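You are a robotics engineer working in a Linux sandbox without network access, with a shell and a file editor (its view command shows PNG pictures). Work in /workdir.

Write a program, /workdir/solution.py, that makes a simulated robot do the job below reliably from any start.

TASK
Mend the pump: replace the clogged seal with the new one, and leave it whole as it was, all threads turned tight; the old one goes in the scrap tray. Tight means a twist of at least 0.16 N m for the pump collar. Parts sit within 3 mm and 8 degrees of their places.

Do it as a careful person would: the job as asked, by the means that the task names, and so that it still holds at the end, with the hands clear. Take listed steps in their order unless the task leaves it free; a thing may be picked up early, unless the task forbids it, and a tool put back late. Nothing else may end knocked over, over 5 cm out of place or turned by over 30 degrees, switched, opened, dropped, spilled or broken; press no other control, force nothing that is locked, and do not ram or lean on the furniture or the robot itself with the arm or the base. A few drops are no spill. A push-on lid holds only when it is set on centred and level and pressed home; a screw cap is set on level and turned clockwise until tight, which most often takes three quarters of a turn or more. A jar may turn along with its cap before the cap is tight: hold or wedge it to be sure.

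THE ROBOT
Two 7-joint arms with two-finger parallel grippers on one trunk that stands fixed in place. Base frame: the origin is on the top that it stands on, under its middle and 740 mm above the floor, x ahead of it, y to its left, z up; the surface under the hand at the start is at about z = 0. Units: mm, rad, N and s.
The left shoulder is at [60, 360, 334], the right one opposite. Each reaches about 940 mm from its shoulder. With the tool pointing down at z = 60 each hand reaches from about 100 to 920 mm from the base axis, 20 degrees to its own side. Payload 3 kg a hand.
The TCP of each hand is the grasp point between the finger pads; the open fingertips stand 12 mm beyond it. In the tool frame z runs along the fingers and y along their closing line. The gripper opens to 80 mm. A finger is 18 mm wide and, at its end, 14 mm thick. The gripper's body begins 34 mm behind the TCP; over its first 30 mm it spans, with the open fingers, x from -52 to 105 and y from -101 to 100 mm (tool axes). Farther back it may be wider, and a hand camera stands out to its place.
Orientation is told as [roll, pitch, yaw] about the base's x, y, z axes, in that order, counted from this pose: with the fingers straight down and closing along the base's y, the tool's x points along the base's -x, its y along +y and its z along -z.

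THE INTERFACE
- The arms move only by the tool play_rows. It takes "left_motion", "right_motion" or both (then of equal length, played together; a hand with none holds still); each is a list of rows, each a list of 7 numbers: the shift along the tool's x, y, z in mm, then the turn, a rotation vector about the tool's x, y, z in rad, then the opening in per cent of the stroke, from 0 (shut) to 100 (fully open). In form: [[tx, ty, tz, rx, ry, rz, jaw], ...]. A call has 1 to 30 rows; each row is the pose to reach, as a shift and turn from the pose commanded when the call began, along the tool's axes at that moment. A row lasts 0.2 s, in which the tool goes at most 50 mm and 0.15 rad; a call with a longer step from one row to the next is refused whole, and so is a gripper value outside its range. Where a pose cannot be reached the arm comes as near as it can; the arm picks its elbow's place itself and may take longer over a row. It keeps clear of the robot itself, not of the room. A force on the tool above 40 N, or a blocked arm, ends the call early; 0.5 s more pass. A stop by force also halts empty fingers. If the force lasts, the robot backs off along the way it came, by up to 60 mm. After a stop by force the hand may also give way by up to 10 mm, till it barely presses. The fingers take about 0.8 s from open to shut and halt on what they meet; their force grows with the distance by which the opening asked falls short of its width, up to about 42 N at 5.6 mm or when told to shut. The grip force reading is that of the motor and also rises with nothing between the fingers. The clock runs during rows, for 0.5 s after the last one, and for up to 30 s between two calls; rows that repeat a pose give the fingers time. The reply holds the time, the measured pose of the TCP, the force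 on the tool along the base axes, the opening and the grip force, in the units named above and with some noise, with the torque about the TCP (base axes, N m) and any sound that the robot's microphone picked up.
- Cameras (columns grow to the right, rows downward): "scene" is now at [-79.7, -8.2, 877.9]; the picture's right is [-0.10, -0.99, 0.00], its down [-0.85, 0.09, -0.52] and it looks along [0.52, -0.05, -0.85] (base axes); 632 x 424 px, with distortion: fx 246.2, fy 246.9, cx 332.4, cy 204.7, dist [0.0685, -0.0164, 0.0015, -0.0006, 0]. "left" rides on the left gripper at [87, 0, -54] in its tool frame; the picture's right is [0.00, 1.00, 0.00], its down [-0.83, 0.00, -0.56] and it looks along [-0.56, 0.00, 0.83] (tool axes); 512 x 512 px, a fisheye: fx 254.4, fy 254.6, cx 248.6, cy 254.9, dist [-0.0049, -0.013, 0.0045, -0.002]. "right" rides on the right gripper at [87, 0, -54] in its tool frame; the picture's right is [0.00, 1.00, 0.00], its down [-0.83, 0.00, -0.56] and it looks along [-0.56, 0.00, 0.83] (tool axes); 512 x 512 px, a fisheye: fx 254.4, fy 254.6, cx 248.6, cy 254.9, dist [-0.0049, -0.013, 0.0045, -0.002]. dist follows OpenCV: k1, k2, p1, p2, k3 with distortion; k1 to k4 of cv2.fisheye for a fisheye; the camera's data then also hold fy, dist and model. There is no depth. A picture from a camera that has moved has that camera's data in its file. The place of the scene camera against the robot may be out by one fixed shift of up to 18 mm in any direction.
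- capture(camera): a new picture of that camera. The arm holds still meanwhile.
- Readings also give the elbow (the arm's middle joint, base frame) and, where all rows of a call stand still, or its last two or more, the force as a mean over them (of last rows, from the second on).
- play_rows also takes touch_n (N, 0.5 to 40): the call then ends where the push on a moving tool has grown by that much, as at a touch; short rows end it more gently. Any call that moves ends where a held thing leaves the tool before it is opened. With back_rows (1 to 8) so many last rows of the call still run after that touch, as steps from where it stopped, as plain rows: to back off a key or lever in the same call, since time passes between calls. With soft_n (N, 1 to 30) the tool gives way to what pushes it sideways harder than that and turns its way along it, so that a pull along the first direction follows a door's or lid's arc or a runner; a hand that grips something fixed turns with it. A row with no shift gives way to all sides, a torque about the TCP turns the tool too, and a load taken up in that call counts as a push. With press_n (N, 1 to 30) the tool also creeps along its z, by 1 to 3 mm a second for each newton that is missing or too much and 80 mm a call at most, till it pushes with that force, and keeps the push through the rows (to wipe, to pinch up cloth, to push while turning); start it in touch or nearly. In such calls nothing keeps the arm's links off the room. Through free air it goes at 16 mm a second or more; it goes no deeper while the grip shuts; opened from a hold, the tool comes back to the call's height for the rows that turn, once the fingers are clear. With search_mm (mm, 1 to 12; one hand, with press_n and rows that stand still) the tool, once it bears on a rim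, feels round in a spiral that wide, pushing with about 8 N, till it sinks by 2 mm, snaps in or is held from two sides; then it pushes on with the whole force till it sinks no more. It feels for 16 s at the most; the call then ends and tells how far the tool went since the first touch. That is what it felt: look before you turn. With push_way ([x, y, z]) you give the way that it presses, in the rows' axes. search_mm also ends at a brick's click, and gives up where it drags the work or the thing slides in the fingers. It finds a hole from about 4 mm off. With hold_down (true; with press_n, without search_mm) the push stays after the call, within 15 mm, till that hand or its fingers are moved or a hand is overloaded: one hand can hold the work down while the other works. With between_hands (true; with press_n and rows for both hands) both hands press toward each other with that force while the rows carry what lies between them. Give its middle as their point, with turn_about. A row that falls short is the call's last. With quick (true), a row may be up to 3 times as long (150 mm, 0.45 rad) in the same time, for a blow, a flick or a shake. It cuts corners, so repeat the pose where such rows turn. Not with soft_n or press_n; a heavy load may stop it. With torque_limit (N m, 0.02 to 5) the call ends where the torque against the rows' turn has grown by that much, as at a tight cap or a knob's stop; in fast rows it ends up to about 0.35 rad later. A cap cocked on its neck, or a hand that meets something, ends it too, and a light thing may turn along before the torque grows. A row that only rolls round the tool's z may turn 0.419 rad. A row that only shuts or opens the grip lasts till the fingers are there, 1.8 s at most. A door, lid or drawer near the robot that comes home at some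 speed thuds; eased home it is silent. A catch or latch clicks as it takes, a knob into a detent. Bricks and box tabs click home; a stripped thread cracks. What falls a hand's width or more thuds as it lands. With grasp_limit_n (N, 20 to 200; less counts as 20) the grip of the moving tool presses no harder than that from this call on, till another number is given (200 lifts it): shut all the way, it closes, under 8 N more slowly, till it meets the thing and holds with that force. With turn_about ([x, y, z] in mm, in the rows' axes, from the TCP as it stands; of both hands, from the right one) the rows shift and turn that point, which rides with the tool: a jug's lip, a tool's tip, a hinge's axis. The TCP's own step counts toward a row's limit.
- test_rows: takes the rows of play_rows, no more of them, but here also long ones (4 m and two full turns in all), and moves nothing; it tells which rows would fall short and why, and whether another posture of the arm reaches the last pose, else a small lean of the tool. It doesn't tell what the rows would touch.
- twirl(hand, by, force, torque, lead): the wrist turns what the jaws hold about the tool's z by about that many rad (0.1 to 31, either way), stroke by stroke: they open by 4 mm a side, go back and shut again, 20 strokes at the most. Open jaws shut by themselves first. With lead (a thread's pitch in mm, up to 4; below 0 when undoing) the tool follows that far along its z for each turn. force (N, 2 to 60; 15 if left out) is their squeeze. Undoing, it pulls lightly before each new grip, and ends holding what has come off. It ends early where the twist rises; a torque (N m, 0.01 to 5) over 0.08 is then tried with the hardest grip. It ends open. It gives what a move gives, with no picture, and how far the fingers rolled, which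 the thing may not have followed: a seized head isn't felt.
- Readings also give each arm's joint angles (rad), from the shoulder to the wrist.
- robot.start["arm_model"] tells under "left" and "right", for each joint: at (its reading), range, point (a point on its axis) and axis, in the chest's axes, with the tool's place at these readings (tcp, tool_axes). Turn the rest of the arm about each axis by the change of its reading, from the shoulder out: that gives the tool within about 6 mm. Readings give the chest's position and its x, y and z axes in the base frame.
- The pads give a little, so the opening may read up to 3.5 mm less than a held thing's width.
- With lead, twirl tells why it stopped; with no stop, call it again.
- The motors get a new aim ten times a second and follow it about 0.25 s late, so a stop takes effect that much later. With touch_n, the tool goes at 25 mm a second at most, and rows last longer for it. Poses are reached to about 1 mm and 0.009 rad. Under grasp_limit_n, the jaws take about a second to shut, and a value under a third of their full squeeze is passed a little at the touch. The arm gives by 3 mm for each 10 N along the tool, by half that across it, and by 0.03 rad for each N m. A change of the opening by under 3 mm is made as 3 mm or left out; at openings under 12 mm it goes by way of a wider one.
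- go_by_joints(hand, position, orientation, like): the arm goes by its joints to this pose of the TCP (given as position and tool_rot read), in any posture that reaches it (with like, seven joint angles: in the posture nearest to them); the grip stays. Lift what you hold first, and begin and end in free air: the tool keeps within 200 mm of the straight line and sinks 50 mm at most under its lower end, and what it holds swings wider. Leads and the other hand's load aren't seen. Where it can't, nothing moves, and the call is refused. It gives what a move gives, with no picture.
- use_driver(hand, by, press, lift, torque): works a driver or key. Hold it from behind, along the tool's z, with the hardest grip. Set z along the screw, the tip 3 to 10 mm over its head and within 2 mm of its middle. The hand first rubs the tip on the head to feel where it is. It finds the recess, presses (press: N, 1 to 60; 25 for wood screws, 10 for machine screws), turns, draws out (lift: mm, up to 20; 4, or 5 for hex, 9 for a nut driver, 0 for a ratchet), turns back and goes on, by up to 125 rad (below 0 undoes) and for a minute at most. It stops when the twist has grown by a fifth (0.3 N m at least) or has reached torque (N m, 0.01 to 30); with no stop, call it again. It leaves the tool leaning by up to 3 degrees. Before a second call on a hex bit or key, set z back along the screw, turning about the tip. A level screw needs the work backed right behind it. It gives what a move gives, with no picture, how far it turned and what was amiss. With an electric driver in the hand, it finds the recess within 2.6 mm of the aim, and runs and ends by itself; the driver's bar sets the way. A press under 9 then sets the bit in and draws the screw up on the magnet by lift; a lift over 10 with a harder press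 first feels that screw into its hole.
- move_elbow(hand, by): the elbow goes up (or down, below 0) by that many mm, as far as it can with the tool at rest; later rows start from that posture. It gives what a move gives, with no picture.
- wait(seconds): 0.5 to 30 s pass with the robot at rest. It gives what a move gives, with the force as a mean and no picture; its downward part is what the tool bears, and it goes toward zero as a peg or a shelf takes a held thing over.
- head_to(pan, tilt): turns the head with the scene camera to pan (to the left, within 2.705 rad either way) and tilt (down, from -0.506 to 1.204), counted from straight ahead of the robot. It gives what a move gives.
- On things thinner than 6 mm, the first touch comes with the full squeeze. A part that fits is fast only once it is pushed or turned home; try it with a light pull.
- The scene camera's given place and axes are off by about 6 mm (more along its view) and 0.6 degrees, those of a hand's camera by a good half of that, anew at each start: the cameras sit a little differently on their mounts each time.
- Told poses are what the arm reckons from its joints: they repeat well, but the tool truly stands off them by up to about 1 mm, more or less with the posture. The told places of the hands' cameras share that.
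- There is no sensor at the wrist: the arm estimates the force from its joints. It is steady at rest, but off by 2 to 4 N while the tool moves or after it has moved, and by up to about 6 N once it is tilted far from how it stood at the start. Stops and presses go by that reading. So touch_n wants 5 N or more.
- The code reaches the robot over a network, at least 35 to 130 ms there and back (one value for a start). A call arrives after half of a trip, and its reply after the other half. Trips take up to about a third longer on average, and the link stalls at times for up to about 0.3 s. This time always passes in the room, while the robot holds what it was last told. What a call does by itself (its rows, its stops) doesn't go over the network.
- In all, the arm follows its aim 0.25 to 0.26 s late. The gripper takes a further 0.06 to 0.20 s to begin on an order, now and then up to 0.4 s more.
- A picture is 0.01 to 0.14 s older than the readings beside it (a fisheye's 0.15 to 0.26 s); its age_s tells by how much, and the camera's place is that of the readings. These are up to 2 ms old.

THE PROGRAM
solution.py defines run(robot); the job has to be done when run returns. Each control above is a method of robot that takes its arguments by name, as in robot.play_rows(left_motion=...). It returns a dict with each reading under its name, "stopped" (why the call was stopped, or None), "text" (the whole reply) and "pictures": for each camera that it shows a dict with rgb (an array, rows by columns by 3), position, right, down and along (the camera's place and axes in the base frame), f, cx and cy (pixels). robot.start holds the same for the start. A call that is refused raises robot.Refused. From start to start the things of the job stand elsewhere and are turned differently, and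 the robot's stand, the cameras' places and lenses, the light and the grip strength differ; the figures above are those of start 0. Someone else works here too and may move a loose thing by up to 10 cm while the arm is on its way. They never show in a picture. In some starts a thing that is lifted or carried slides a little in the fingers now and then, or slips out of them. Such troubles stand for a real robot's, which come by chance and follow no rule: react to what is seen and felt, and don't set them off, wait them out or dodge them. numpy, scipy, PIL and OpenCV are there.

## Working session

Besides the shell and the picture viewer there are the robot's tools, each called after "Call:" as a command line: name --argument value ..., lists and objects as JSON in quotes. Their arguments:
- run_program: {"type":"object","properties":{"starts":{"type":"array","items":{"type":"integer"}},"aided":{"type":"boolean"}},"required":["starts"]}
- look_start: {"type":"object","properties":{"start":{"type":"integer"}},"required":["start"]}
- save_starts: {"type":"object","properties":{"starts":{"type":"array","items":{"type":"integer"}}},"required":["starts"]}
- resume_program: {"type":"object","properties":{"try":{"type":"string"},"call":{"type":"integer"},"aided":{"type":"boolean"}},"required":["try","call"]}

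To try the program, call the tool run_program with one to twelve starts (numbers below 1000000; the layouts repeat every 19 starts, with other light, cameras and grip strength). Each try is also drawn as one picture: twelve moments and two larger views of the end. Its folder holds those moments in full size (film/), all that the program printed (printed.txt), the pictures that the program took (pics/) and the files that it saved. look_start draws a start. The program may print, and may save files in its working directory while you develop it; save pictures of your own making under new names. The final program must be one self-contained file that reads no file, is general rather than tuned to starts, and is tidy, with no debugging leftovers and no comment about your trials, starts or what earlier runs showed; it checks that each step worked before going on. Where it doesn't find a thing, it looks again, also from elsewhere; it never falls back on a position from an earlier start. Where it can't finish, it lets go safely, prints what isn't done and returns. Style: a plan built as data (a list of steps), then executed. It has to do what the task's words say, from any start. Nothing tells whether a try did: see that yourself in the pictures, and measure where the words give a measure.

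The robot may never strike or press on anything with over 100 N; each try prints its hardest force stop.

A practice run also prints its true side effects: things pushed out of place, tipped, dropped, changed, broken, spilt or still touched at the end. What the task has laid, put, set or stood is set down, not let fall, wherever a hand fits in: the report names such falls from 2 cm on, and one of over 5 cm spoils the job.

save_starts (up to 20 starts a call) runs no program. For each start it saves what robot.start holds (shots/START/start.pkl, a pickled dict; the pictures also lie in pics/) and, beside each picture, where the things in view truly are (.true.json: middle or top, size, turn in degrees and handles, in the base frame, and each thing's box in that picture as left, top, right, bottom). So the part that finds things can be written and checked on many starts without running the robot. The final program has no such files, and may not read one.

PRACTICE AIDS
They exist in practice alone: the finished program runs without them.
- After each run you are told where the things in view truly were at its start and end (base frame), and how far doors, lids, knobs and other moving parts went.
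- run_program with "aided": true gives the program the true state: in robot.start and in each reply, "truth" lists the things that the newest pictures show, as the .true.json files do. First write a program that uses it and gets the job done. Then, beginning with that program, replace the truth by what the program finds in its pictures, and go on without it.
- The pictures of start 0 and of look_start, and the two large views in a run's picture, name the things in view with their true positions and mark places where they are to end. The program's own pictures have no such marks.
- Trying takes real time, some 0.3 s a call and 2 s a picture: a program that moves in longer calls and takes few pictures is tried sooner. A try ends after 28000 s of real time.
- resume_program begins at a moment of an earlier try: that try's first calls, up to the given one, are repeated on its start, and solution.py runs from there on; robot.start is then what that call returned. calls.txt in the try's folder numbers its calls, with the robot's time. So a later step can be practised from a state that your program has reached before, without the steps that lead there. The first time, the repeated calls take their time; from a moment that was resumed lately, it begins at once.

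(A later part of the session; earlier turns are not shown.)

```bash
cd /workdir && cat src/d_plan.py src/e_body.py
```

```text
# ------------------------------------------------------------------ planning of poses and ways

YAWS = np.arange(0, 360, 5) * DEG
SPOUT_YAWS = YAWS[np.abs(np.cos(YAWS)) > 0.75]    # those that keep the fingers off a spout at yaw 0
PITCHES = np.array([0, -15, 15, -30, -42, -51]) * DEG
STEEPEST = 30 * DEG      # at a higher pitch the hand's camera would meet the table
REST = np.array([0.64, -0.87, -0.79, 2.43, -0.58, 1.43, 0.16])    # either arm, out of the way with its tool down
CEILING = 560.0          # the hands stay under this
HOVER = 45.0             # how far over a grasp or a set-down the hand stops to look
PUMP = ("plunger", "head", "spring", "collar", "old seal", "new seal")


@dataclass
class Station:
    """A pose for one hand, with the postures from there out into free air."""
    hand: str
    point: np.ndarray
    axes: np.ndarray
    path: np.ndarray
    cost: float
    sweep: float = 0.0   # how far the hand can turn anticlockwise there
    wide: bool = False   # whether the fingers come fully open


@dataclass
class Hold:
    """A part in a hand: where its underside is and how it is turned, in the tool's axes."""
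    name: str
    hand: str
    place: np.ndarray
    axes: np.ndarray
    rest: np.ndarray     # its axes when it is set down, but for a turn about the vertical
    fallen: bool

    @classmethod
    def of(cls, name, thing, hand, point, axes):
        """The hold of fingers that close on a thing, which draws it to their middle."""
        part, rest = PARTS[name], np.eye(3)
        place = axes.T @ (part.foot(thing.place, thing.axes) - point) * [1, 0, 1]
        if thing.fallen:
            place[1] = -axes[:, 1] @ thing.axes @ [part.lopsided, 0, part.height / 2]
            rest = turned([0, righting(name, thing, axes), 0]) @ about_z(-heading(axes)) @ thing.axes
        return cls(name, hand, place, axes.T @ thing.axes, rest, thing.fallen)

    def thing(self, point, axes):
        """The part as it is at a pose of the tool."""
        own = axes @ self.axes
        return Thing(point + axes @ self.place - PARTS[self.name].foot(np.zeros(3), own), heading(own))

    def balls(self):
        return PARTS[self.name].balls(self.place, self.axes)


def righting(name, thing, axes):
    """By how much a hand that takes a fallen part with these axes pitches to tip it a quarter turn toward upright.

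    It is 0 where the hand has no room to pitch that far.
    """
    tilt, pitch = thing.lie[0] * DEG, math.asin(-axes[2, 0])
    way = -math.trunc(1.01 * math.cos(heading(axes) - thing.yaw)) if thing.on_side or name == "head" else 1
    if name == "spring" or not thing.on_side:    # either way will do
        way = abs(way) * np.sign(-10 * DEG - pitch)
    turn = np.clip(way * tilt, PITCHES.min() - pitch, STEEPEST - pitch)
    return turn * (abs(turn) > min(tilt, 90 * DEG) - 20 * DEG)


def other(hand):
    return HANDS[hand == "left"]


def motion(a, b):
    """The cost of going from one posture to another; rolling the forearm swings the hand about most."""
    change = a - b
    return np.abs(change) @ [1, 5, 1, 5, 10, 5, 1.5] + 3 * abs(change[0] + change[2])


class Planner:
    """Finds poses and ways that keep the arms off the things and off each other."""

    def __init__(self, start, room):
        self.room, self.random = room, np.random.default_rng(0)
        self.arms = {hand: Arm(start["arm_model"][hand], np.array(start["chest position"])) for hand in HANDS}
        self.refused = {hand: np.empty((0, 3, 3)) for hand in HANDS}

    def boldly(self, plan):
        """What a plan finds; where that is nothing, it is tried again with narrower berths."""
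        for self.room.caution in (1.0, 0.7, 0.35):
            found = plan()
            if found:
                break
        self.room.caution = 1.0
        return found

    def slack(self, hand, q, balls, touch=(), beside=REST):
        """Room to spare toward each thing in each posture, with the other arm at rest or in the posture beside."""
        arm = self.arms[hand]
        outline = arm.balls(q, balls)
        neighbour = self.arms[other(hand)].balls(beside[None], gripper_balls(50))
        column, moving = outline[:1, :4], outline[:, np.sum(arm.link <= 2):]
        wrist = outline[:, np.sum(arm.link <= 4):]
        barrel = outline[:, 4:7]
        own = np.linalg.norm(wrist[:, :, None, :3] - barrel[:, None, :, :3], axis=-1) - wrist[:, :, None, 3] - barrel[:, None, :, 3]
        point, axes = arm.tool(q)
        shunned = np.abs(self.marks(hand, q)[:, None] - self.refused[hand]).max((2, 3)).min(1, initial=100)
        return np.column_stack([self.room.slack(moving, touch, len(balls) - len(GRIPPER)), gaps(outline, neighbour) - 12,
                                gaps(wrist, column) - 10, own.min((1, 2)) - 10, shunned - 25,
                                CEILING - point[:, 2], -100 * (axes[:, 2, 2] + 0.1)])

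    def marks(self, hand, q):
        """Three points on the tool that tell its pose in each posture."""
        return posed(np.array([(0, 0, 0, 0), (0, 80, -60, 0), (80, 0, -60, 0)], float), *self.arms[hand].tool(q))[..., :3]

    def shun(self, hand, posture):
        """Keep away from a pose that the robot would not take."""
        self.refused[hand] = np.vstack([self.refused[hand], self.marks(hand, posture[None])])

    def stations(self, hand, points, axes, costs, balls, touch, ways_out, tries=400):
        """The sound ones among the poses, cheapest first.

        Each of ways_out is a rise and a retreat along the tool, made one after the other.
        """
        arm, points = self.arms[hand], np.broadcast_to(points, (len(axes), 3))
        costs = np.broadcast_to(costs, len(axes))
        chosen = self.random.permutation(len(axes))[:3 * tries]
        chosen = chosen[self.room.slack(posed(balls, points[chosen], axes[chosen]), touch, len(balls) - len(GRIPPER)).min(1) > 0]
        if not len(chosen):
            return []
        chosen = np.resize(chosen, tries)
        q, sound = arm.postures(points[chosen], axes[chosen], self.random)
        path = q[:, None]
        for rise, retreat in ways_out:
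            chosen, path = chosen[sound], path[sound]
            if not len(chosen):
                return []
            more, sound = arm.follow(path[:, -1], rise * UP - retreat * axes[chosen, :, 2], steps=2)
            path, sound = np.concatenate([path, more[:, 1:]], 1), sound[:, -1]
        chosen, path = chosen[sound], path[sound]
        if not len(chosen):
            return []
        distinct = np.unique(np.column_stack([chosen, np.round(path[:, 0, :5] / 0.4)]), axis=0, return_index=True)[1]
        chosen, path = chosen[distinct], path[distinct]
        slack = self.slack(hand, path.reshape(-1, 7), balls, touch).reshape(len(path), -1).min(1)
        cost = costs[chosen] + np.maximum(15 - slack, 0) + self.strain(hand, path)
        return [Station(hand, points[chosen[i]], axes[chosen[i]], path[i], cost[i]) for i in np.argsort(cost) if slack[i] > 0]

    def strain(self, hand, path):
        """The cost of postures near the joints' limits, with a low elbow or with a rolled forearm."""
        arm, q = self.arms[hand], path[:, 0]
        axes, origins = arm.frames(q)
        elbow = axes[:, 3] @ arm.point[3] + origins[:, 3]
        return (60 * np.maximum(0.12 - arm.spare(path).min(1), 0) + np.maximum(630 - elbow[:, 2], 0) / 15
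                + np.maximum(-60 - elbow[:, 0], 0) / 8 + 2 * np.abs(q[:, 4]) + 1.5 * np.abs(q[:, 2]))

    def lookouts(self, place, balls):
        """Stations from which a hand's camera looks down on a place, each from another side; balls go by hand."""
        x, y, z, yaw, pitch = combinations((-70, 0, 70), (-70, 0, 70), (70, 120, 190), YAWS[::3], PITCHES[:4])
        offsets, best = np.column_stack([x, y, z]), {}
        costs = np.linalg.norm(offsets - (70 if place[2] > 100 else 120) * UP, axis=1) / 3 + tilt_cost(pitch, 0) / 2
        chosen = costs + self.random.uniform(0, 60, len(costs)) < 60
        found = [station for hand in HANDS for station in self.stations(
            hand, place + offsets[chosen], facing(yaw, pitch)[chosen], costs[chosen], balls[hand], (), [], tries=800)]
        for station in sorted(found, key=lambda station: station.cost):
            best.setdefault(tuple(station.axes[:2, 0] > 0), station)
        return list(best.values())

    def grasps(self, hand, name, pitch, roll=0.0):
        """Stations at which the hand can take a part."""
        part, thing = PARTS[name], self.room.things[name]
        yaws = (YAWS[::18] if thing.fallen else SPOUT_YAWS) if part.spout else YAWS[::1 + thing.on_side]
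        axes, askew = facing(thing.yaw + yaws, pitch, roll), thing.on_side * np.abs(np.sin(2 * yaws))
        points = thing.place + max(part.grip, tip_height(part, pitch, roll)) * UP
        if thing.fallen:
            points = thing.place + np.maximum(part.depth(thing.axes), tip_height(part, pitch, roll)) * UP
            ahead, across = unit(axes[:, :, 0] * [1, 1, 0]), axes[:, :, 1] * [1, 1, 0]
            points = points + part.lopsided * (across @ thing.axes[:, :1]) * across
            topward = max(17 - (part.height / 2 if thing.on_side else part.radius), 3.5)    # for the tips to clear the table later
            points = points - topward * np.sign([[righting(name, thing, tool)] for tool in axes]) * ahead
        touch = PUMP if thing.site == "pump" else (name, "table", thing.site)
        rise = max(HOVER, CLEAR - thing.place[2]) if thing.site == "pump" else HOVER
        return self.stations(hand, points, axes, tilt_cost(pitch, roll) + 100 * askew, gripper_balls(part.opening(thing.fallen)),
                             touch, [(rise, 0)])

    def tips(self, hand, name, pitch):
        """Stations from which a fallen part can be tipped toward upright."""
        return [grasp for grasp in self.grasps(hand, name, pitch) if righting(name, self.room.things[name], grasp.axes)]

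    def rakes(self, hand, name, pitch):
        """Stations for a part in a tight spot: wide open fingers draw it in from one side, or take it with their edges."""
        part, thing = PARTS[name], self.room.things[name]
        far = max(80 - part.opening(thing.fallen, spare=8), 0) / 2
        yaws, ahead, aside = combinations(YAWS[::2], (-8, 0, 8), (-far, -far / 2, 0, far / 2, far))
        offsets = (about_z(yaws) @ np.column_stack([ahead, aside, 0 * yaws])[..., None])[..., 0]
        points = thing.place + offsets + np.maximum(part.depth(thing.axes), tip_height(part, pitch, 0)) * UP
        costs = 2 * np.abs(ahead) + np.abs(aside) + 30 * thing.on_side * np.abs(np.sin(2 * (yaws - thing.yaw)))
        found = self.stations(hand, points, facing(yaws, pitch), costs, gripper_balls(80), (name, "table", thing.site), [(HOVER, 0)])
        return [replace(station, wide=True) for station in found]

    def set_down(self, hold, goal, posture, limit=np.inf):
        """The cheapest station for putting a held part at its goal that can be reached from the posture, or None."""
        name, part, jug = hold.name, PARTS[hold.name], self.room.things["jug"]
        places, touch, rise, costs = jug.place[None] + part.seat * UP, PUMP + ("jug",), CLEAR - part.seat, np.zeros(1)
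        if goal == "tray":
            places, touch, rise = self.room.things["tray"].place[None] + TRAY_FLOOR * UP, ("tray", "table"), HOVER
        elif goal == "table":
            (places, costs), touch, rise = self.free_places(name, hold.fallen), ("table",), HOVER
        elif hold.fallen:
            return None
        yaws = [self.room.things["plunger"].yaw] if goal == "pump" and part.spout else YAWS[::1 + (goal == "table")]
        index, yaws = combinations(range(len(places)), yaws)
        index, own = index.astype(int), about_z(yaws) @ hold.rest
        costs = costs[index] + 15 * hold.fallen * np.cos(yaws - self.random.choice(YAWS))    # try a fallen part another way
        axes = own @ hold.axes.T
        balls = np.vstack([gripper_balls(part.opening(hold.fallen)), hold.balls()])
        room, self.room = self.room, self.room.without(name)
        try:
            ends = self.stations(hold.hand, part.foot(places[index], own) - axes @ hold.place, axes, costs, balls, touch,
                                 [(max(rise, HOVER), 0)], tries=int(np.clip(12 * len(index), 150, 900)))
            ends = [replace(end, cost=end.cost + motion(end.path[-1], posture)) for end in ends]
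            return self.reachable([end for end in ends if end.cost < limit], posture, balls)
        finally:
            self.room = room

    def reachable(self, stations, posture, balls, beside=REST, tries=3):
        """The cheapest of the stations to which there is a way from the posture, or None."""
        tried = []
        for station in sorted(stations, key=lambda station: station.cost):
            if len(tried) < tries and all(motion(station.path[-1], failed) > 8 for failed in tried):
                if self.route(station.hand, posture, station.path[-1], balls, beside):
                    return station
                tried.append(station.path[-1])
        return None

    def free_places(self, name, fallen):
        """Places on the table with room for a part, and what each costs; one that has fallen is given more room."""
        part, jug = PARTS[name], self.room.things["jug"]
        x, y = combinations(np.arange(90, 460, 15), np.arange(-390, 391, 15))
        places = np.column_stack([x, y, np.zeros(len(x))])
        room = self.room.without(name)
        spare = np.min(list(room.spare(places + 10 * UP).values()), 0) - max(part.radius, part.spout - 15)
        costs = np.linalg.norm(places - jug.place, axis=1) / 15 + np.maximum(60 - spare, 0) / 3 + fallen * np.maximum(150 - spare, 0) / 2
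        if "leaflet" in room.things:
            costs += np.maximum(126 - room.distances("leaflet", places), 0) / 15
        best = [i for i in np.argsort(costs) if spare[i] > 28][:250]
        return places[best], costs[best]

    def grasp(self, name, goal, postures):
        """The best grasp from which a part can go to its goal, or else to a better place on the table; or None."""
        found = self.boldly(lambda: self.transfer(name, goal, postures) or self.transfer(name, "table", postures))
        if not found and self.room.things[name].site != "pump":
            found = self.boldly(lambda: self.first(name, self.rakes, (*PITCHES, STEEPEST), postures))
        return found

    def transfer(self, name, goal, postures):
        """The best grasp from which a part can be brought to its goal, or None."""
        part, thing = PARTS[name], self.room.things[name]
        if thing.fallen and goal == "pump":
            return self.first(name, self.tips, (PITCHES.min(), STEEPEST), postures) or self.first(name, self.tips, PITCHES[:-1], postures)
        leans = [(pitch, 0.0) for pitch in PITCHES]
        if goal == "table" and not thing.fallen:
            leans += [(pitch, roll * DEG) for roll in (10, -10, 16, -16) for pitch in PITCHES[:4]]
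< truncated lines 261-300 >
..., 16 * step, 16)
            roomy = self.slack(hand, path.reshape(-1, 7), balls, PUMP).min(1).reshape(len(path), -1) > 0
            sound = sound & fine & roomy & (arm.spare(path) > 0.03)
        sweeps = (np.cumprod(sound, 1).sum(1) - 1) * step
        costs = [station.cost + 60 / max(sweep, 0.01) for station, sweep in zip(found, sweeps)]
        best = np.argmin(costs)
        return replace(found[best], sweep=sweeps[best], cost=costs[best]) if sweeps[best] > 0.6 else None

    def pulls(self):
        """Two stations, or None: one hand pulls the head off while the other holds the jug down."""
        things, part = self.room.things, PARTS["head"]
        head, jug, pairs = things["head"], things["jug"], []
        x, y, yaw, pitch, roll = combinations(*[(-38, -19, 0, 19, 38)] * 2, YAWS[::4], np.array([-58, -45, -30, 30, 45]) * DEG,
                                              np.array([-45, -25, 0, 25, 45]) * DEG)
        press = facing(yaw, pitch, roll)
        tips = jug.place + np.column_stack([x, y, np.full(len(x), 83)]) @ about_z(jug.yaw).T - 3 * press[:, :, 2]
        lean = 15 * (1 + press[:, 2, 2])
        for hand in HANDS:
            yaws, pitches = combinations(SPOUT_YAWS, PITCHES)
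            pullers = self.stations(hand, head.place + part.grip * UP, facing(head.yaw + yaws, pitches), tilt_cost(pitches, 0) / 2,
                                    gripper_balls(part.opening()), PUMP, [(PLUNGER_PLAY, 0), (30, 0)], tries=1500)
            things["head"] = Thing(head.place + PLUNGER_PLAY * UP, head.yaw)
            holders = self.stations(other(hand), tips, press, lean, gripper_balls(0), ("jug",), [(14, 0), (20, 40)], tries=4000)
            things["head"] = head
            if not pullers or not holders:
                continue
            pullers, holders = pullers[::1 + len(pullers) // 90], holders[::1 + len(holders) // 300]
            upper, lower = (np.array([station.path for station in stations]) for stations in (pullers, holders))
            gap = np.min([gaps(self.arms[hand].balls(upper[:, i], gripper_balls(opening)),
                               self.arms[other(hand)].balls(lower[:, k], gripper_balls(0)))
                          for i, k, opening in ((0, 4, part.opening()), (4, 4, part.opening()), (2, 0, 34), (2, 2, 34), (4, 0, 34))], 0)
            cost = np.add.outer([s.cost for s in pullers], [s.cost for s in holders]) + np.maximum(35 - gap, 0)
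            pairs += [(cost[i, k], pullers[i], holders[k]) for i, k in np.argwhere(gap > 12)]
        tried = []
        for _, puller, holder in sorted(pairs, key=lambda pair: pair[0]):
            if len(tried) < 8 and all(motion(holder.path[-1], failed) > 8 for failed in tried):
                if (self.route(holder.hand, REST, holder.path[-1], gripper_balls(0))
                        and self.route(puller.hand, REST, puller.path[-1], gripper_balls(part.opening()), holder.path[-1])):
                    return puller, holder
                tried.append(holder.path[-1])
        return None

    def route(self, hand, start, goal, balls, beside=REST, effort=120):
        """Postures that lead from start to goal through free air, as low as may be; None if there are none."""
        arm = self.arms[hand]
        floor = np.minimum(self.slack(hand, np.array([start, goal]), balls, beside=beside).min(0), 12) - 1

        def advance(a, b):
            """How far each line from a posture of a to one of b is free, as a share of it."""
            steps, done = 1 + (np.abs(b - a).max(1) / 0.04).astype(int), np.zeros(len(a), int)
            busy = np.arange(len(a))
            while len(busy):
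                ahead = max(60 // len(busy), 3)
                shares = np.minimum((done[busy, None] + np.arange(1, ahead + 1)) / steps[busy, None], 1)
                lines = a[busy, None] + shares[..., None] * (b - a)[busy, None]
                free = (self.slack(hand, lines.reshape(-1, 7), balls, beside=beside) > floor).all(1).reshape(shares.shape)
                done[busy] += np.cumprod(free, 1).sum(1)
                busy = busy[free.all(1) & (done[busy] < steps[busy])]
            return np.minimum(done / steps, 1)

        def clear(a, b):
            return advance(a[None], b[None])[0] == 1

        def rise(q):
            path, sound = arm.follow(q[None], 320 * UP, steps=8)
            path = path[0, sound[0]]
            return path[:1 + np.cumprod(advance(path[:-1], path[1:]) == 1).sum()] if len(path) > 1 else path

        if clear(start, goal):
            return [goal]
        outs, ins = rise(start), rise(goal)
        for i, k in sorted(itertools.product(range(0, len(outs)), range(0, len(ins))), key=sum)[1:30]:
            if clear(outs[i], ins[k]):
                way = [*outs[:i + 1], *ins[k::-1]]
                break
        else:
            way = self.explore(arm, outs, ins, advance, effort)
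        if way is None and effort and min(motion(start, REST), motion(goal, REST)) > 5:
            back = self.route(hand, start, REST, balls, beside)
            forth = back and self.route(hand, REST, goal, balls, beside)
            way = forth and [start, *back, *forth]
        if way is None:
            return None
        short = [way.pop(0)]
        while way:
            reach = next(n for n in range(len(way) - 1, -1, -1) if n == 0 or clear(short[-1], way[n]))
            short.append(way[reach])
            way = way[reach + 1:]
        return short[1:]

    def explore(self, arm, outs, ins, advance, effort):
        """Grow a tree of free postures from each of two chains until they meet; return the way through."""
        trees = [[chain, np.arange(len(chain)) - 1] for chain in (outs, ins)]
        low = np.maximum(np.minimum(outs[0], ins[0]) - 0.9, arm.range[:, 0] + JOINT_SPARE)
        high = np.minimum(np.maximum(outs[0], ins[0]) + 0.9, arm.range[:, 1] - JOINT_SPARE)

        def grow(tree, aims, stride):
            nearest = np.linalg.norm(aims[:, None] - tree[0], axis=2).argmin(1)
            way = aims - tree[0][nearest]
            way *= stride / np.maximum(np.abs(way).max(1, keepdims=True), stride)
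            share = advance(tree[0][nearest], tree[0][nearest] + way)
            fresh = tree[0][nearest] + share[:, None] * way
            tree[:] = np.vstack([tree[0], fresh]), np.r_[tree[1], nearest]
            return fresh

        def branch(tree, index):
            return [] if index < 0 else branch(tree, tree[1][index]) + [tree[0][index]]

        for turn in range(effort):
            own, far = trees[turn % 2], trees[1 - turn % 2]
            seeds = own[0][self.random.integers(len(own[0]), size=12)]
            points, axes = arm.tool(seeds)
            nearby = arm.solve(points + self.random.normal(30 * UP, 50, (12, 3)), turned(self.random.normal(0, 0.3, (12, 3))) @ axes,
                               seeds + self.random.normal(0, 0.15, (12, 7)), rounds=4, keep=0)[0]
            fresh = grow(own, np.vstack([nearby, self.random.uniform(low, high, (12, 7))]), 0.7)
            met = np.flatnonzero(np.abs(grow(far, fresh, 1.5) - fresh).max(1) < 1e-6)
            if len(met):
                first, second = (branch(tree, len(tree[0]) - len(fresh) + met[0]) for tree in trees)
                return first + second[-2::-1]
        return None


def tip_height(part, pitch, roll):
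    """The least height of the TCP that keeps the leaning fingertips off the table."""
    return 1.5 + 12 * math.cos(pitch) * math.cos(roll) + 9 * abs(math.sin(pitch)) + (part.radius + 19) * abs(math.sin(roll))


def tilt_cost(pitch, roll):
    return (0.6 * np.abs(pitch) + 5 * np.abs(roll)) / DEG


# ------------------------------------------------------------------ moving the robot

class Body:
    """Moves the arms and keeps the latest readings."""

    def __init__(self, robot, planner):
        self.robot, self.planner, self.now = robot, planner, dict(robot.start)
        self.opening = {hand: min(self.now[hand + "_gripper_width"], 80.0) for hand in HANDS}
        self.load = {hand: np.empty((0, 4)) for hand in HANDS}
        self.aim = {hand: self.pose(hand)[1] for hand in HANDS}
        self.perch = {hand: 0.0 for hand in HANDS}    # the height at which each hand was last in free air
        self.heard = ""

    def call(self, control, **arguments):
        reply = getattr(self.robot, control)(**arguments)
        self.now.update(reply)
        self.heard += " ".join(line for line in reply["text"].splitlines() if line.startswith("heard"))
        return reply

    def pose(self, hand):
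        axes = Rotation.from_euler("xyz", self.now[hand + "_tool_rot"]).as_matrix() * [-1, 1, -1]
        return np.array(self.now[hand + "_position"], float), axes

    def joints(self, hand):
        return np.array(self.now[hand + "_joint angles"], float)

    def width(self, hand):
        return self.now[hand + "_gripper_width"]

    def lift_force(self, hand):
        return self.now[hand + "_wrist_force"][2]

    def balls(self, hand):
        """The gripper and its load, in the tool's axes."""
        return np.vstack([gripper_balls(max(self.width(hand), self.opening[hand])), self.load[hand]])

    def play(self, hand, shifts, spins=0.0, **options):
        """Play rows of shifts (base axes) and turns about the vertical; tell whether they ran to their end."""
        axes = self.pose(hand)[1]
        if Rotation.from_matrix(axes.T @ self.aim[hand]).magnitude() < 0.02:
            axes = self.aim[hand]
        spins = np.broadcast_to(spins, len(shifts))
        rows = np.column_stack([np.array(shifts) @ axes, np.outer(spins, axes[2]), np.full(len(spins), self.opening[hand] / 0.8)])
        reply = self.call("play_rows", **{hand + "_motion": rows.tolist()}, **options)
        self.aim[hand] = axes if reply["stopped"] else about_z(spins[-1]) @ axes
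        if "out of reach" in reply["text"]:
            self.planner.shun(hand, self.joints(hand))
            raise Trouble(f"the {hand} arm does not reach that far")
        return not reply["stopped"]

    def slide(self, hand, shift, pace=12.0, stay=0, **options):
        """Shift the hand by pace mm a row and hold it there for stay more rows."""
        rows = int(np.clip(math.ceil(np.linalg.norm(shift) / pace), 1, 30 - stay))
        return self.play(hand, np.outer(np.minimum(np.arange(1, rows + stay + 1) / rows, 1), shift), **options)

    def rise_to(self, hand, height, **options):
        if height > self.pose(hand)[0][2] + 1:
            self.slide(hand, (height - self.pose(hand)[0][2]) * UP, **options)

    def spin(self, hand, angle, rise=0.0, pace=0.14, **options):
        """Turn the hand about the vertical; tell how far it went and whether it ran to its end."""
        before = self.pose(hand)[1]
        shares = np.linspace(0, 1, 2 + int(abs(angle) / pace))[1:]
        free = self.play(hand, np.outer(shares, rise * UP), shares * angle, **options)
        return angle / 2 + wrap(heading(self.pose(hand)[1] @ before.T) - angle / 2), free

    def jaws(self, hand, opening, **options):
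        if opening != self.opening[hand] or options:
            self.opening[hand] = opening
            self.play(hand, [np.zeros(3)], **options)

    def lower(self, hand, height, overrun=0.0):
        """Go straight down to a height of the TCP, or by overrun below it; return the height at which it ends.

        A touch ends the move. One that comes early is tried again, as the force reading may mislead.
        """
        for _ in range(4):
            top = self.pose(hand)[0][2]
            brisk = np.arange(5, top - height - 5, 5)[:20]
            done = brisk[-1] if len(brisk) else 0
            drops = np.r_[brisk, np.linspace(done, top - height + overrun, 9)[1:]]
            free = self.play(hand, np.outer(-drops, UP), touch_n=7)
            reached = self.pose(hand)[0][2]
            if free or reached < height + 1.5 or reached > top - 1:
                break
        return reached

    def hop(self, hand, posture, pose=None, splits=2):
        """Go to a posture, if need be in shorter hops; tell whether the robot would do it."""
        point, axes = pose or (value[0] for value in self.planner.arms[hand].tool(posture[None]))
        angles = Rotation.from_matrix(axes * [-1, 1, -1]).as_euler("xyz")
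        try:
            stopped = self.call("go_by_joints", hand=hand, position=point.tolist(), orientation=angles.tolist(),
                                like=posture.tolist())["stopped"]
        except self.robot.Refused:
            if splits:
                return self.hop(hand, (self.joints(hand) + posture) / 2, None, splits - 1) and self.hop(hand, posture, pose, splits - 1)
            self.planner.shun(hand, posture)
            return False
        self.aim[hand], self.perch[hand] = axes, self.pose(hand)[0][2]
        if stopped:
            raise Trouble(f"the {hand} arm was stopped on its way: {stopped}")
        return True

    def travel(self, hand, posture, pose=None):
        """Take the hand through free air to a posture, and there to the exact pose if one is given."""
        arm = self.planner.arms[hand]
        for _ in range(3):
            start, hops = self.joints(hand), []
            route = self.planner.route(hand, start, posture, self.balls(hand), self.joints(other(hand))) or []
            for a, b in zip([start] + route, route):
                length = np.linalg.norm(np.diff(arm.tool(np.linspace(a, b, 9))[0], axis=0), axis=1).sum()
                count = 1 + int(max(np.abs((b - a) * [1, 1, 1, 1, 1, 1, 0.4]).max() / 0.8, length / 220))
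                hops += list(np.linspace(a, b, count + 1)[1:])
            if hops and all(self.hop(hand, hop) for hop in hops[:-1]) and self.hop(hand, posture, pose):
                return
        raise Trouble(f"there is no free way for the {hand} arm")

    def approach(self, station, point=None, axes=None):
        """Go to the outer end of a station, or to a pose close to that."""
        arm = self.planner.arms[station.hand]
        low, high = arm.tool(station.path[[0, -1]])[0]
        point = station.point + high - low if point is None else point
        axes = station.axes if axes is None else axes
        self.travel(station.hand, arm.solve(point, axes, station.path[-1:])[0][0], (point, axes))

    def rest(self, *hands):
        """Take arms out of the way; where the other arm bars the way, that one goes first."""
        for hand in hands:
            start, beside = self.joints(hand), self.joints(other(hand))
            if np.abs(start - REST).max() > 0.2:
                barred = not self.planner.route(hand, start, REST, self.balls(hand), beside, effort=0)
                if barred and np.abs(beside - REST).max() > 0.2:
                    self.travel(other(hand), REST)
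                self.travel(hand, REST)

    def picture(self, camera):
        """A picture that is taken once everything has come to rest."""
        self.call("wait", seconds=0.5)
        return self.call("capture", camera=camera)["pictures"][camera]
```

```bash
cd /workdir && cat src/g_job.py
```

```text
# ------------------------------------------------------------------ the job

PROBES = ((0, 0), (2, 0), (-2, 0), (0, 2), (0, -2))    # tried in turn where a part misses the plunger
SOCKET_SPARE = 1.5       # a head that rests higher than this stands on the plunger's tip, beside its socket
EMPTY = 11.0             # fingers that close farther than this hold no part
TWIST = 0.45             # N m; well over what counts as tight, as the reading is rough


class Job:
    """The skills that the plan is made of. Each can be begun again after trouble."""

    def __init__(self, robot):
        self.room = Room({"unseen": Thing(TALLEST * UP), "corner": Thing(np.array([490.0, 700, 0]))})
        self.planner = Planner(robot.start, self.room)
        self.body = Body(robot, self.planner)
        self.eyes = Eyes(self.body, self.room)
        self.things, self.hold = self.room.things, None
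        self.lost = {"jug"}    # the things whose places are a guess

    # looking round

    def survey(self):
        body = self.body
        for hand in HANDS:
            body.rise_to(hand, 400, pace=35)
        body.rest(*sorted(HANDS, key=lambda hand: -abs(body.pose(hand)[0][1])))
        for hand in HANDS:
            self.eyes.calibrate(hand)
        self.eyes.survey()
        del self.things["unseen"]
        jug = self.things["jug"]
        self.things["plunger"] = Thing(jug.place, None)    # its yaw will be the way that the spout pointed
        for name in ("old seal", "collar", "spring", "head"):
            self.things[name] = Thing(jug.place + PARTS[name].seat * UP, jug.yaw + math.pi)

    def find_pump(self):
        """Look at the pump from close by, and put right what the scene camera made of all places."""
        self.search("jug")
        self.eyes.correct(self.things["jug"].place - self.eyes.afar["jug"].place)
        self.things["corner"] = Thing(self.things["jug"].place + CORNER)

    def glance(self):
        moved = self.eyes.glance()
        if moved:
            raise Trouble(f"the {moved[0]} has been moved")

    def see(self, hand, name):
        """Look at a thing with a hand's camera and enter where it is; tell whether it shows."""
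        view = self.eyes.close_view(hand, self.hold)
        if name == "jug" or self.things[name].site == "pump":
            return self.see_pump(view)
        found = self.eyes.tray(view) if name == "tray" else self.eyes.part(view, name, name in self.lost)
        if found:
            if name == "tray" or math.dist(found.place, self.things[name].place) < 45:    # else it wants a closer look
                self.lost.discard(name)
            self.things[name] = found
        return bool(found)

    def see_pump(self, view):
        axis = self.eyes.pump(view, 30 if "jug" in self.lost else 5)
        if axis is None:
            return False
        self.lost.discard("jug")
        for name, thing in self.things.items():
            if name in ("jug", "plunger") or thing.site == "pump":
                thing.place = axis + thing.place[2] * UP
                if name == "head":
                    thing.yaw = sight(view, name, thing, 0).yaw
        return True

    def look_at(self, name, side):
        """Look from one of four sides at the place where a thing is thought to be; tell whether it shows."""
        body = self.body
        place = self.things[name].place + PLUNGER_TOP * UP * (name == "jug")
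        stations = self.planner.lookouts(place, {hand: body.balls(hand) for hand in HANDS})
        if not stations:
            return False
        station = stations[side % len(stations)]
        body.rest(other(station.hand))
        body.approach(station)
        return self.see(station.hand, name)

    def search(self, name):
        """Look for a thing from all sides; a part may have rolled away, so it is also sought where the table has changed."""
        for side in range(4):
            guesses = []
            if name in PARTS:
                self.body.rest(*HANDS)
                guesses = [Thing(place) for place in self.eyes.changes(name)]
            self.eyes.glance()
            last = self.things[name]
            for guess in [last] + guesses:
                self.things[name] = guess
                if self.look_at(name, side) and (name not in self.lost or self.look_at(name, side)) and name not in self.lost:
                    return
            self.things[name] = last
        self.eyes.mirages.clear()
        raise Trouble(f"the {name} is nowhere to be seen")

    def confirm(self, hand, name):
        """See a thing from where the hand is; only the pump, which is bolted down, may be hidden."""
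        if not self.see(hand, name) and self.things[name].site != "pump":
            self.lost.add(name)
            raise Trouble(f"the {name} is not where it was")

    # holding

    def come_over(self, station, name):
        """Bring the open fingers round a part, by sight; the station moves with what is seen."""
        body, hand = self.body, station.hand
        body.rest(other(hand))
        self.glance()
        body.jaws(hand, 80 if station.wide else PARTS[name].opening(self.things[name].fallen))
        body.approach(station)
        self.close_in(station, name)

    def close_in(self, station, name):
        body, hand = self.body, station.hand
        for _ in range(3):
            before = replace(self.things[name])
            self.confirm(hand, name)
            thing = self.things[name]
            shift, turn = math.dist(thing.place, before.place), wrap(thing.yaw - before.yaw) * bool(PARTS[name].spout or thing.on_side)
            if shift > 15 or abs(turn) > 15 * DEG or thing.lie != before.lie:
                raise Trouble(f"the {name} has been moved")
            turn = about_z(turn * (thing.fallen and not station.wide))
            station.point, station.axes = thing.place + turn @ (station.point - before.place), turn @ station.axes
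            body.approach(station)
            if shift < 4:
                break
        if body.lower(hand, station.point[2]) > station.point[2] + (5 if thing.fallen else 2.5):
            raise Trouble(f"the fingers met something over the {name}")

    def close_on(self, hand, name):
        part, thing, body = PARTS[name], self.things[name], self.body
        body.jaws(hand, 0, grasp_limit_n=part.squeeze)
        width = body.width(hand)
        if not (width > EMPTY if thing.fallen else -4.5 < width - 2 * part.radius < 3):
            body.jaws(hand, part.opening(thing.fallen))
            if width < EMPTY:
                self.eyes.mirages.append(thing.place)
            if width < EMPTY or thing.site != "pump":
                self.things[name] = Thing(self.room.floor(thing.place))
                self.lost.add(name)
            raise Trouble(f"the fingers closed to {width:.0f} mm on the {name}")

    def take_up(self, hand, name):
        """From here on the part counts as being in the hand."""
        self.hold = Hold.of(name, self.things.pop(name), hand, *self.body.pose(hand))
        self.body.load[hand] = self.hold.balls()
        self.eyes.afar.pop(name, None)
        self.lost.discard(name)

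    def held_thing(self):
        return self.hold.thing(*self.body.pose(self.hold.hand))

    def let_go(self):
        """Open the fingers; from here on the part counts as resting on what is under it."""
        hold, part, thing, axis = self.hold, PARTS[self.hold.name], self.held_thing(), self.things["jug"].place
        on_plunger = math.dist(thing.place[:2], axis[:2]) < 8
        thing.place = axis + (part.seat + part.proud) * UP if on_plunger else self.room.floor(thing.place)
        self.things[hold.name] = thing
        self.hold, self.body.load[hold.hand] = None, np.empty((0, 4))
        self.body.jaws(hold.hand, part.opening(hold.fallen, spare=12))

    def slipped(self):
        hold = self.hold
        return self.body.width(hold.hand) < (EMPTY if hold.fallen else 2 * PARTS[hold.name].radius - 5)

    def check_hold(self):
        hold = self.hold
        if hold and self.slipped():
            self.lost.add(hold.name)
            self.let_go()
            raise Trouble(f"the {hold.name} slipped out of the fingers")

    def lift_out(self):
        """Lift the held part clear of the plunger or the table."""
        thing = self.held_thing()
        rise = max(CLEAR - thing.place[2], 10) if thing.site == "pump" else HOVER - 5
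        self.body.slide(self.hold.hand, rise * UP, pace=6)
        self.check_hold()

    # taking and putting

    def bring(self, name, goal):
        """Bring a part to the table, the tray or the pump; if need be, it is righted or taken anew on the way."""
        for _ in range(6):
            if self.hold is None:
                if name in self.lost and self.things[name].site != "pump":
                    self.search(name)
                if name not in self.lost and self.things[name].site == goal:
                    return
                self.pick(name, goal)
            self.put(goal)
        raise Trouble(f"the {name} does not get to the {goal}")

    def pick(self, name, goal):
        grasp = self.planner.grasp(name, goal, {hand: self.body.joints(hand) for hand in HANDS})
        if grasp is None:
            self.lost.add(name)
            raise Trouble(f"no hand gets at the {name}")
        self.come_over(grasp, name)
        self.close_on(grasp.hand, name)
        self.take_up(grasp.hand, name)
        self.lift_out()

    def carry(self, goal):
        """Take the held part over its goal, or else over a place on the table; return the station, and which it is."""
        hold, body = self.hold, self.body
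        self.check_hold()
        if goal in self.lost:
            self.search(goal)
        body.rest(other(hold.hand))
        self.eyes.glance()
        for goal in (goal, "table"):
            station = self.planner.boldly(partial(self.planner.set_down, hold, goal, body.joints(hold.hand)))
            if station:
                body.approach(station)
                self.check_hold()
                return station, goal
        raise Trouble(f"there is no place for the {hold.name}")

    def put(self, goal):
        body, hand, name, fallen = self.body, self.hold.hand, self.hold.name, self.hold.fallen
        station, goal = self.carry(goal)
        if goal != "pump":
            self.set_down(station, goal)
        elif not self.fit(station):
            self.put("table")
            return
        self.let_go()
        if goal == "pump" and name == "head":
            self.things[name].place[2] = PARTS[name].seat
        body.rise_to(hand, max(station.point[2] + HOVER, (CLEAR + 12) * (goal == "pump")))
        if goal == "table" and fallen:
            self.lost.add(name)
        elif goal != "tray":
            self.confirm(hand, name)

    def set_down(self, station, goal):
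        """Lower the held part until the table or the tray bears it."""
        if goal == "tray":
            before = self.things["tray"].place
            self.confirm(station.hand, "tray")
            shift = self.things["tray"].place - before
            if np.linalg.norm(shift) > 15:
                raise Trouble("the tray has been moved")
            station.point = station.point + shift
            self.body.approach(station)
        reached = self.body.lower(station.hand, station.point[2], overrun=6)
        self.check_hold()
        if reached > station.point[2] + PARTS[self.hold.name].overlap + 2:
            raise Trouble(f"something is in the way of the {self.hold.name}")

    def fit(self, station):
        """Thread the held part over the plunger, down to where it rests; tell whether it got there."""
        body, hand, part = self.body, station.hand, PARTS[self.hold.name]
        start, rests = PLUNGER_TOP + 12, part.seat + part.proud
        body.slide(hand, (start - self.held_thing().place[2]) * UP)
        self.see(hand, "jug")
        point = self.things["jug"].place - station.axes @ self.hold.place
        for probe in PROBES:
            body.approach(station, point + about_z(heading(station.axes)) @ [*probe, start])
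            reached = body.lower(hand, point[2] + rests, overrun=3) - point[2]
            self.check_hold()
            if reached < rests + (SOCKET_SPARE if part.spout else part.overlap):
                if not part.spout or self.press_home(hand):
                    return True
                break
            body.rise_to(hand, point[2] + start, pace=6)
        self.lift_out()
        return False

    def press_home(self, hand):
        """Press the head down; tell whether it snapped on."""
        body = self.body
        body.heard = ""
        for _ in range(12):
            body.slide(hand, -2 * UP, pace=1, stay=2)
            if "snap" in body.heard or body.lift_force(hand) > 33:
                break
        body.slide(hand, 0.3 * max(body.lift_force(hand) - 3, 0) * UP, pace=2, stay=1)
        return "snap" in body.heard

    # the head and the collar

    def pull_head(self):
        """One hand pulls the head off the plunger, while the other holds the jug down."""
        if self.hold or "head" in self.lost:
            return
        body, pair = self.body, self.planner.boldly(self.planner.pulls)
        if pair is None:
            raise Trouble("the hands find no room to pull the head off")
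        puller, holder = pair
        hand, helper, jug = puller.hand, holder.hand, self.things["jug"].place
        body.rest(helper, hand)
        self.glance()
        body.jaws(helper, 0)
        body.approach(holder)
        body.jaws(hand, PARTS["head"].opening())
        body.approach(puller)
        self.close_in(puller, "head")
        self.close_on(hand, "head")
        if self.things["plunger"].yaw is None:
            self.things["plunger"].yaw = self.things["head"].yaw
        self.take_up(hand, "head")
        off = False
        try:
            body.slide(hand, PLUNGER_PLAY * UP, pace=3, touch_n=7)
            shoulder = holder.point + self.things["jug"].place - jug
            body.slide(helper, shoulder + 14 * UP - body.pose(helper)[0], pace=8, touch_n=8)
            body.lower(helper, shoulder[2] - 3, overrun=12)
            off = any(self.tug(hand, helper, push) for push in (22, 30) if not self.slipped())
            if off:
                body.slide(hand, 8 * UP, pace=3, touch_n=7)
            body.slide(helper, 20 * UP, pace=6)
            body.slide(helper, 20 * UP - 40 * holder.axes[:, 2])
        finally:
            if not off:
                if not self.slipped():
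                    body.lower(hand, puller.point[2])
                self.let_go()
                self.things["head"].place[2] = PARTS["head"].seat
        if not off:
            raise Trouble("the head does not come off")

    def tug(self, hand, helper, push):
        """Pull upward, no harder than the jug is held down; tell whether the head popped off."""
        body = self.body
        body.play(helper, np.zeros((8, 3)), press_n=push, hold_down=True, push_way=(-body.pose(helper)[1][2]).tolist())
        body.heard = ""
        for _ in range(10):
            body.slide(hand, 2.5 * UP, pace=1.25, stay=2)
            if "pop" in body.heard or body.lift_force(hand) < -push - 5 or self.slipped():
                break
        return "pop" in body.heard

    def over_collar(self):
        """Bring the fingers round the collar, where a hand can turn it far; return that station."""
        stations = self.planner.boldly(lambda: [station for station in map(self.planner.strokes, HANDS) if station])
        if not stations:
            raise Trouble("no hand can turn the collar")
        station = min(stations, key=lambda station: station.cost)
        station.point = self.things["collar"].place + PARTS["collar"].grip * UP
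        self.come_over(station, "collar")
        return station

    def unscrew(self):
        """Turn the collar anticlockwise, stroke by stroke, until it follows a light pull."""
        if self.hold:
            return
        body, part, station = self.body, PARTS["collar"], self.over_collar()
        hand, collar, top = station.hand, self.things["collar"], part.seat + part.proud
        for _ in range(math.ceil(5 * math.tau / station.sweep)):
            self.close_on(hand, "collar")
            angle, _ = body.spin(hand, station.sweep, min(station.sweep * LEAD, top + 1 - collar.place[2]))
            collar.place[2] = min(collar.place[2] + angle * LEAD, top + 1)
            if collar.place[2] > top - 1:
                height = body.pose(hand)[0][2]
                if body.slide(hand, 7 * UP, pace=1, stay=2, touch_n=6) and body.lift_force(hand) > -5:
                    collar.place[2] = body.pose(hand)[0][2] - part.grip
                    self.take_up(hand, "collar")
                    self.lift_out()
                    return
                body.slide(hand, (height - body.pose(hand)[0][2]) * UP, pace=2)
            body.jaws(hand, part.opening(spare=10))
            body.spin(hand, -angle, pace=0.4)
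        raise Trouble("the collar does not come off")

    def tighten(self):
        """Turn the collar clockwise until it has stood the twist three times running, at the foot of its thread."""
        self.bring("collar", "pump")
        body, part, station = self.body, PARTS["collar"], self.over_collar()
        hand, collar, angle, stalls = station.hand, self.things["collar"], -station.sweep, 0
        body.slide(hand, -UP)
        for stroke in range(6 + math.ceil(4 * math.tau / station.sweep)):
            body.spin(hand, -angle, pace=0.4)
            self.close_on(hand, "collar")
            if stroke == 0:
                body.slide(hand, -1.5 * UP)
            sweep, pace = (0.5, 0.02) if stalls else (station.sweep, 0.14)
            sink = np.clip(body.pose(hand)[0][2] - part.seat - part.grip + 1, 0, sweep * LEAD)
            angle, free = body.spin(hand, -sweep, -sink, pace, torque_limit=TWIST)
            collar.place[2] = max(collar.place[2] + angle * LEAD, part.seat)
            body.jaws(hand, part.opening(spare=10))
            stalls = 0 if free else stalls + 1
            if stalls == 3:
                break
        body.rise_to(hand, CLEAR + 16)
        if stalls < 3:
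            raise Trouble("the collar does not get tight")
        if collar.place[2] > part.seat + 2:
            self.unscrew()
            self.put("table")
            raise Trouble("the collar jammed on its thread")
        collar.place[2] = part.seat

    # the end

    def check_spout(self):
        """The head may have turned in the fingers; if so, pull it off and press it on anew."""
        def askew():
            return abs(wrap(self.things["head"].yaw - self.things["plunger"].yaw)) > 4.5 * DEG

        self.bring("head", "pump")
        if askew():
            self.search("jug")
        if askew():
            self.pull_head()
            raise Trouble("the spout did not point as before")

    def clear_hands(self):
        self.eyes.glance()
        self.body.rest(*HANDS)

    def back_off(self):
        """After trouble, open the fingers that carry nothing and go back up into free air."""
        with suppress(Trouble):
            self.check_hold()
        for hand in HANDS:
            with suppress(Trouble):
                carrying = self.hold and self.hold.hand == hand
                if not carrying and self.body.opening[hand] < self.body.width(hand) - 5:
                    self.body.jaws(hand, min(self.body.width(hand) + 12, 80))
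                self.body.rise_to(hand, self.body.perch[hand], pace=6)

    def give_up(self):
        """Set down what is held, on the table or else on what is under it, and take the hands clear."""
        if self.hold:
            with suppress(Trouble):
                self.put("table")
        if self.hold:
            with suppress(Trouble):
                self.body.lower(self.hold.hand, PARTS[self.hold.name].grip)
            self.let_go()
        self.back_off()
        with suppress(Trouble):
            self.clear_hands()


PLAN = [
    ("look over the table", Job.survey),
    ("find the pump", Job.find_pump),
    ("pull the head off", Job.pull_head),
    ("set the head aside", Job.bring, "head", "table"),
    ("set the spring aside", Job.bring, "spring", "table"),
    ("unscrew the collar", Job.unscrew),
    ("set the collar aside", Job.bring, "collar", "table"),
    ("put the clogged seal in the scrap tray", Job.bring, "old seal", "tray"),
    ("fit the new seal", Job.bring, "new seal", "pump"),
    ("set the collar on", Job.bring, "collar", "pump"),
    ("turn the collar tight", Job.tighten),
    ("put the spring back", Job.bring, "spring", "pump"),
    ("press the head on", Job.bring, "head", "pump"),
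    ("check the spout", Job.check_spout),
    ("take the hands clear", Job.clear_hands),
]
ATTEMPTS = 6


def carry_out(job, title, skill, *arguments):
    """Do one step of the plan, beginning it anew after trouble; tell whether it got done."""
    for _ in range(ATTEMPTS):
        try:
            skill(job, *arguments)
            print(f"{title}: done")
            return True
        except (Trouble, job.body.robot.Refused) as trouble:
            print(f"{title}: {trouble}")
            job.back_off()
    return False


def run(robot):
    job = Job(robot)
    for index, step in enumerate(PLAN):
        if not carry_out(job, *step):
            job.give_up()
            print("Not done:", "; ".join(title for title, *_ in PLAN[index:]))
            return
    print("The pump is mended.")
```

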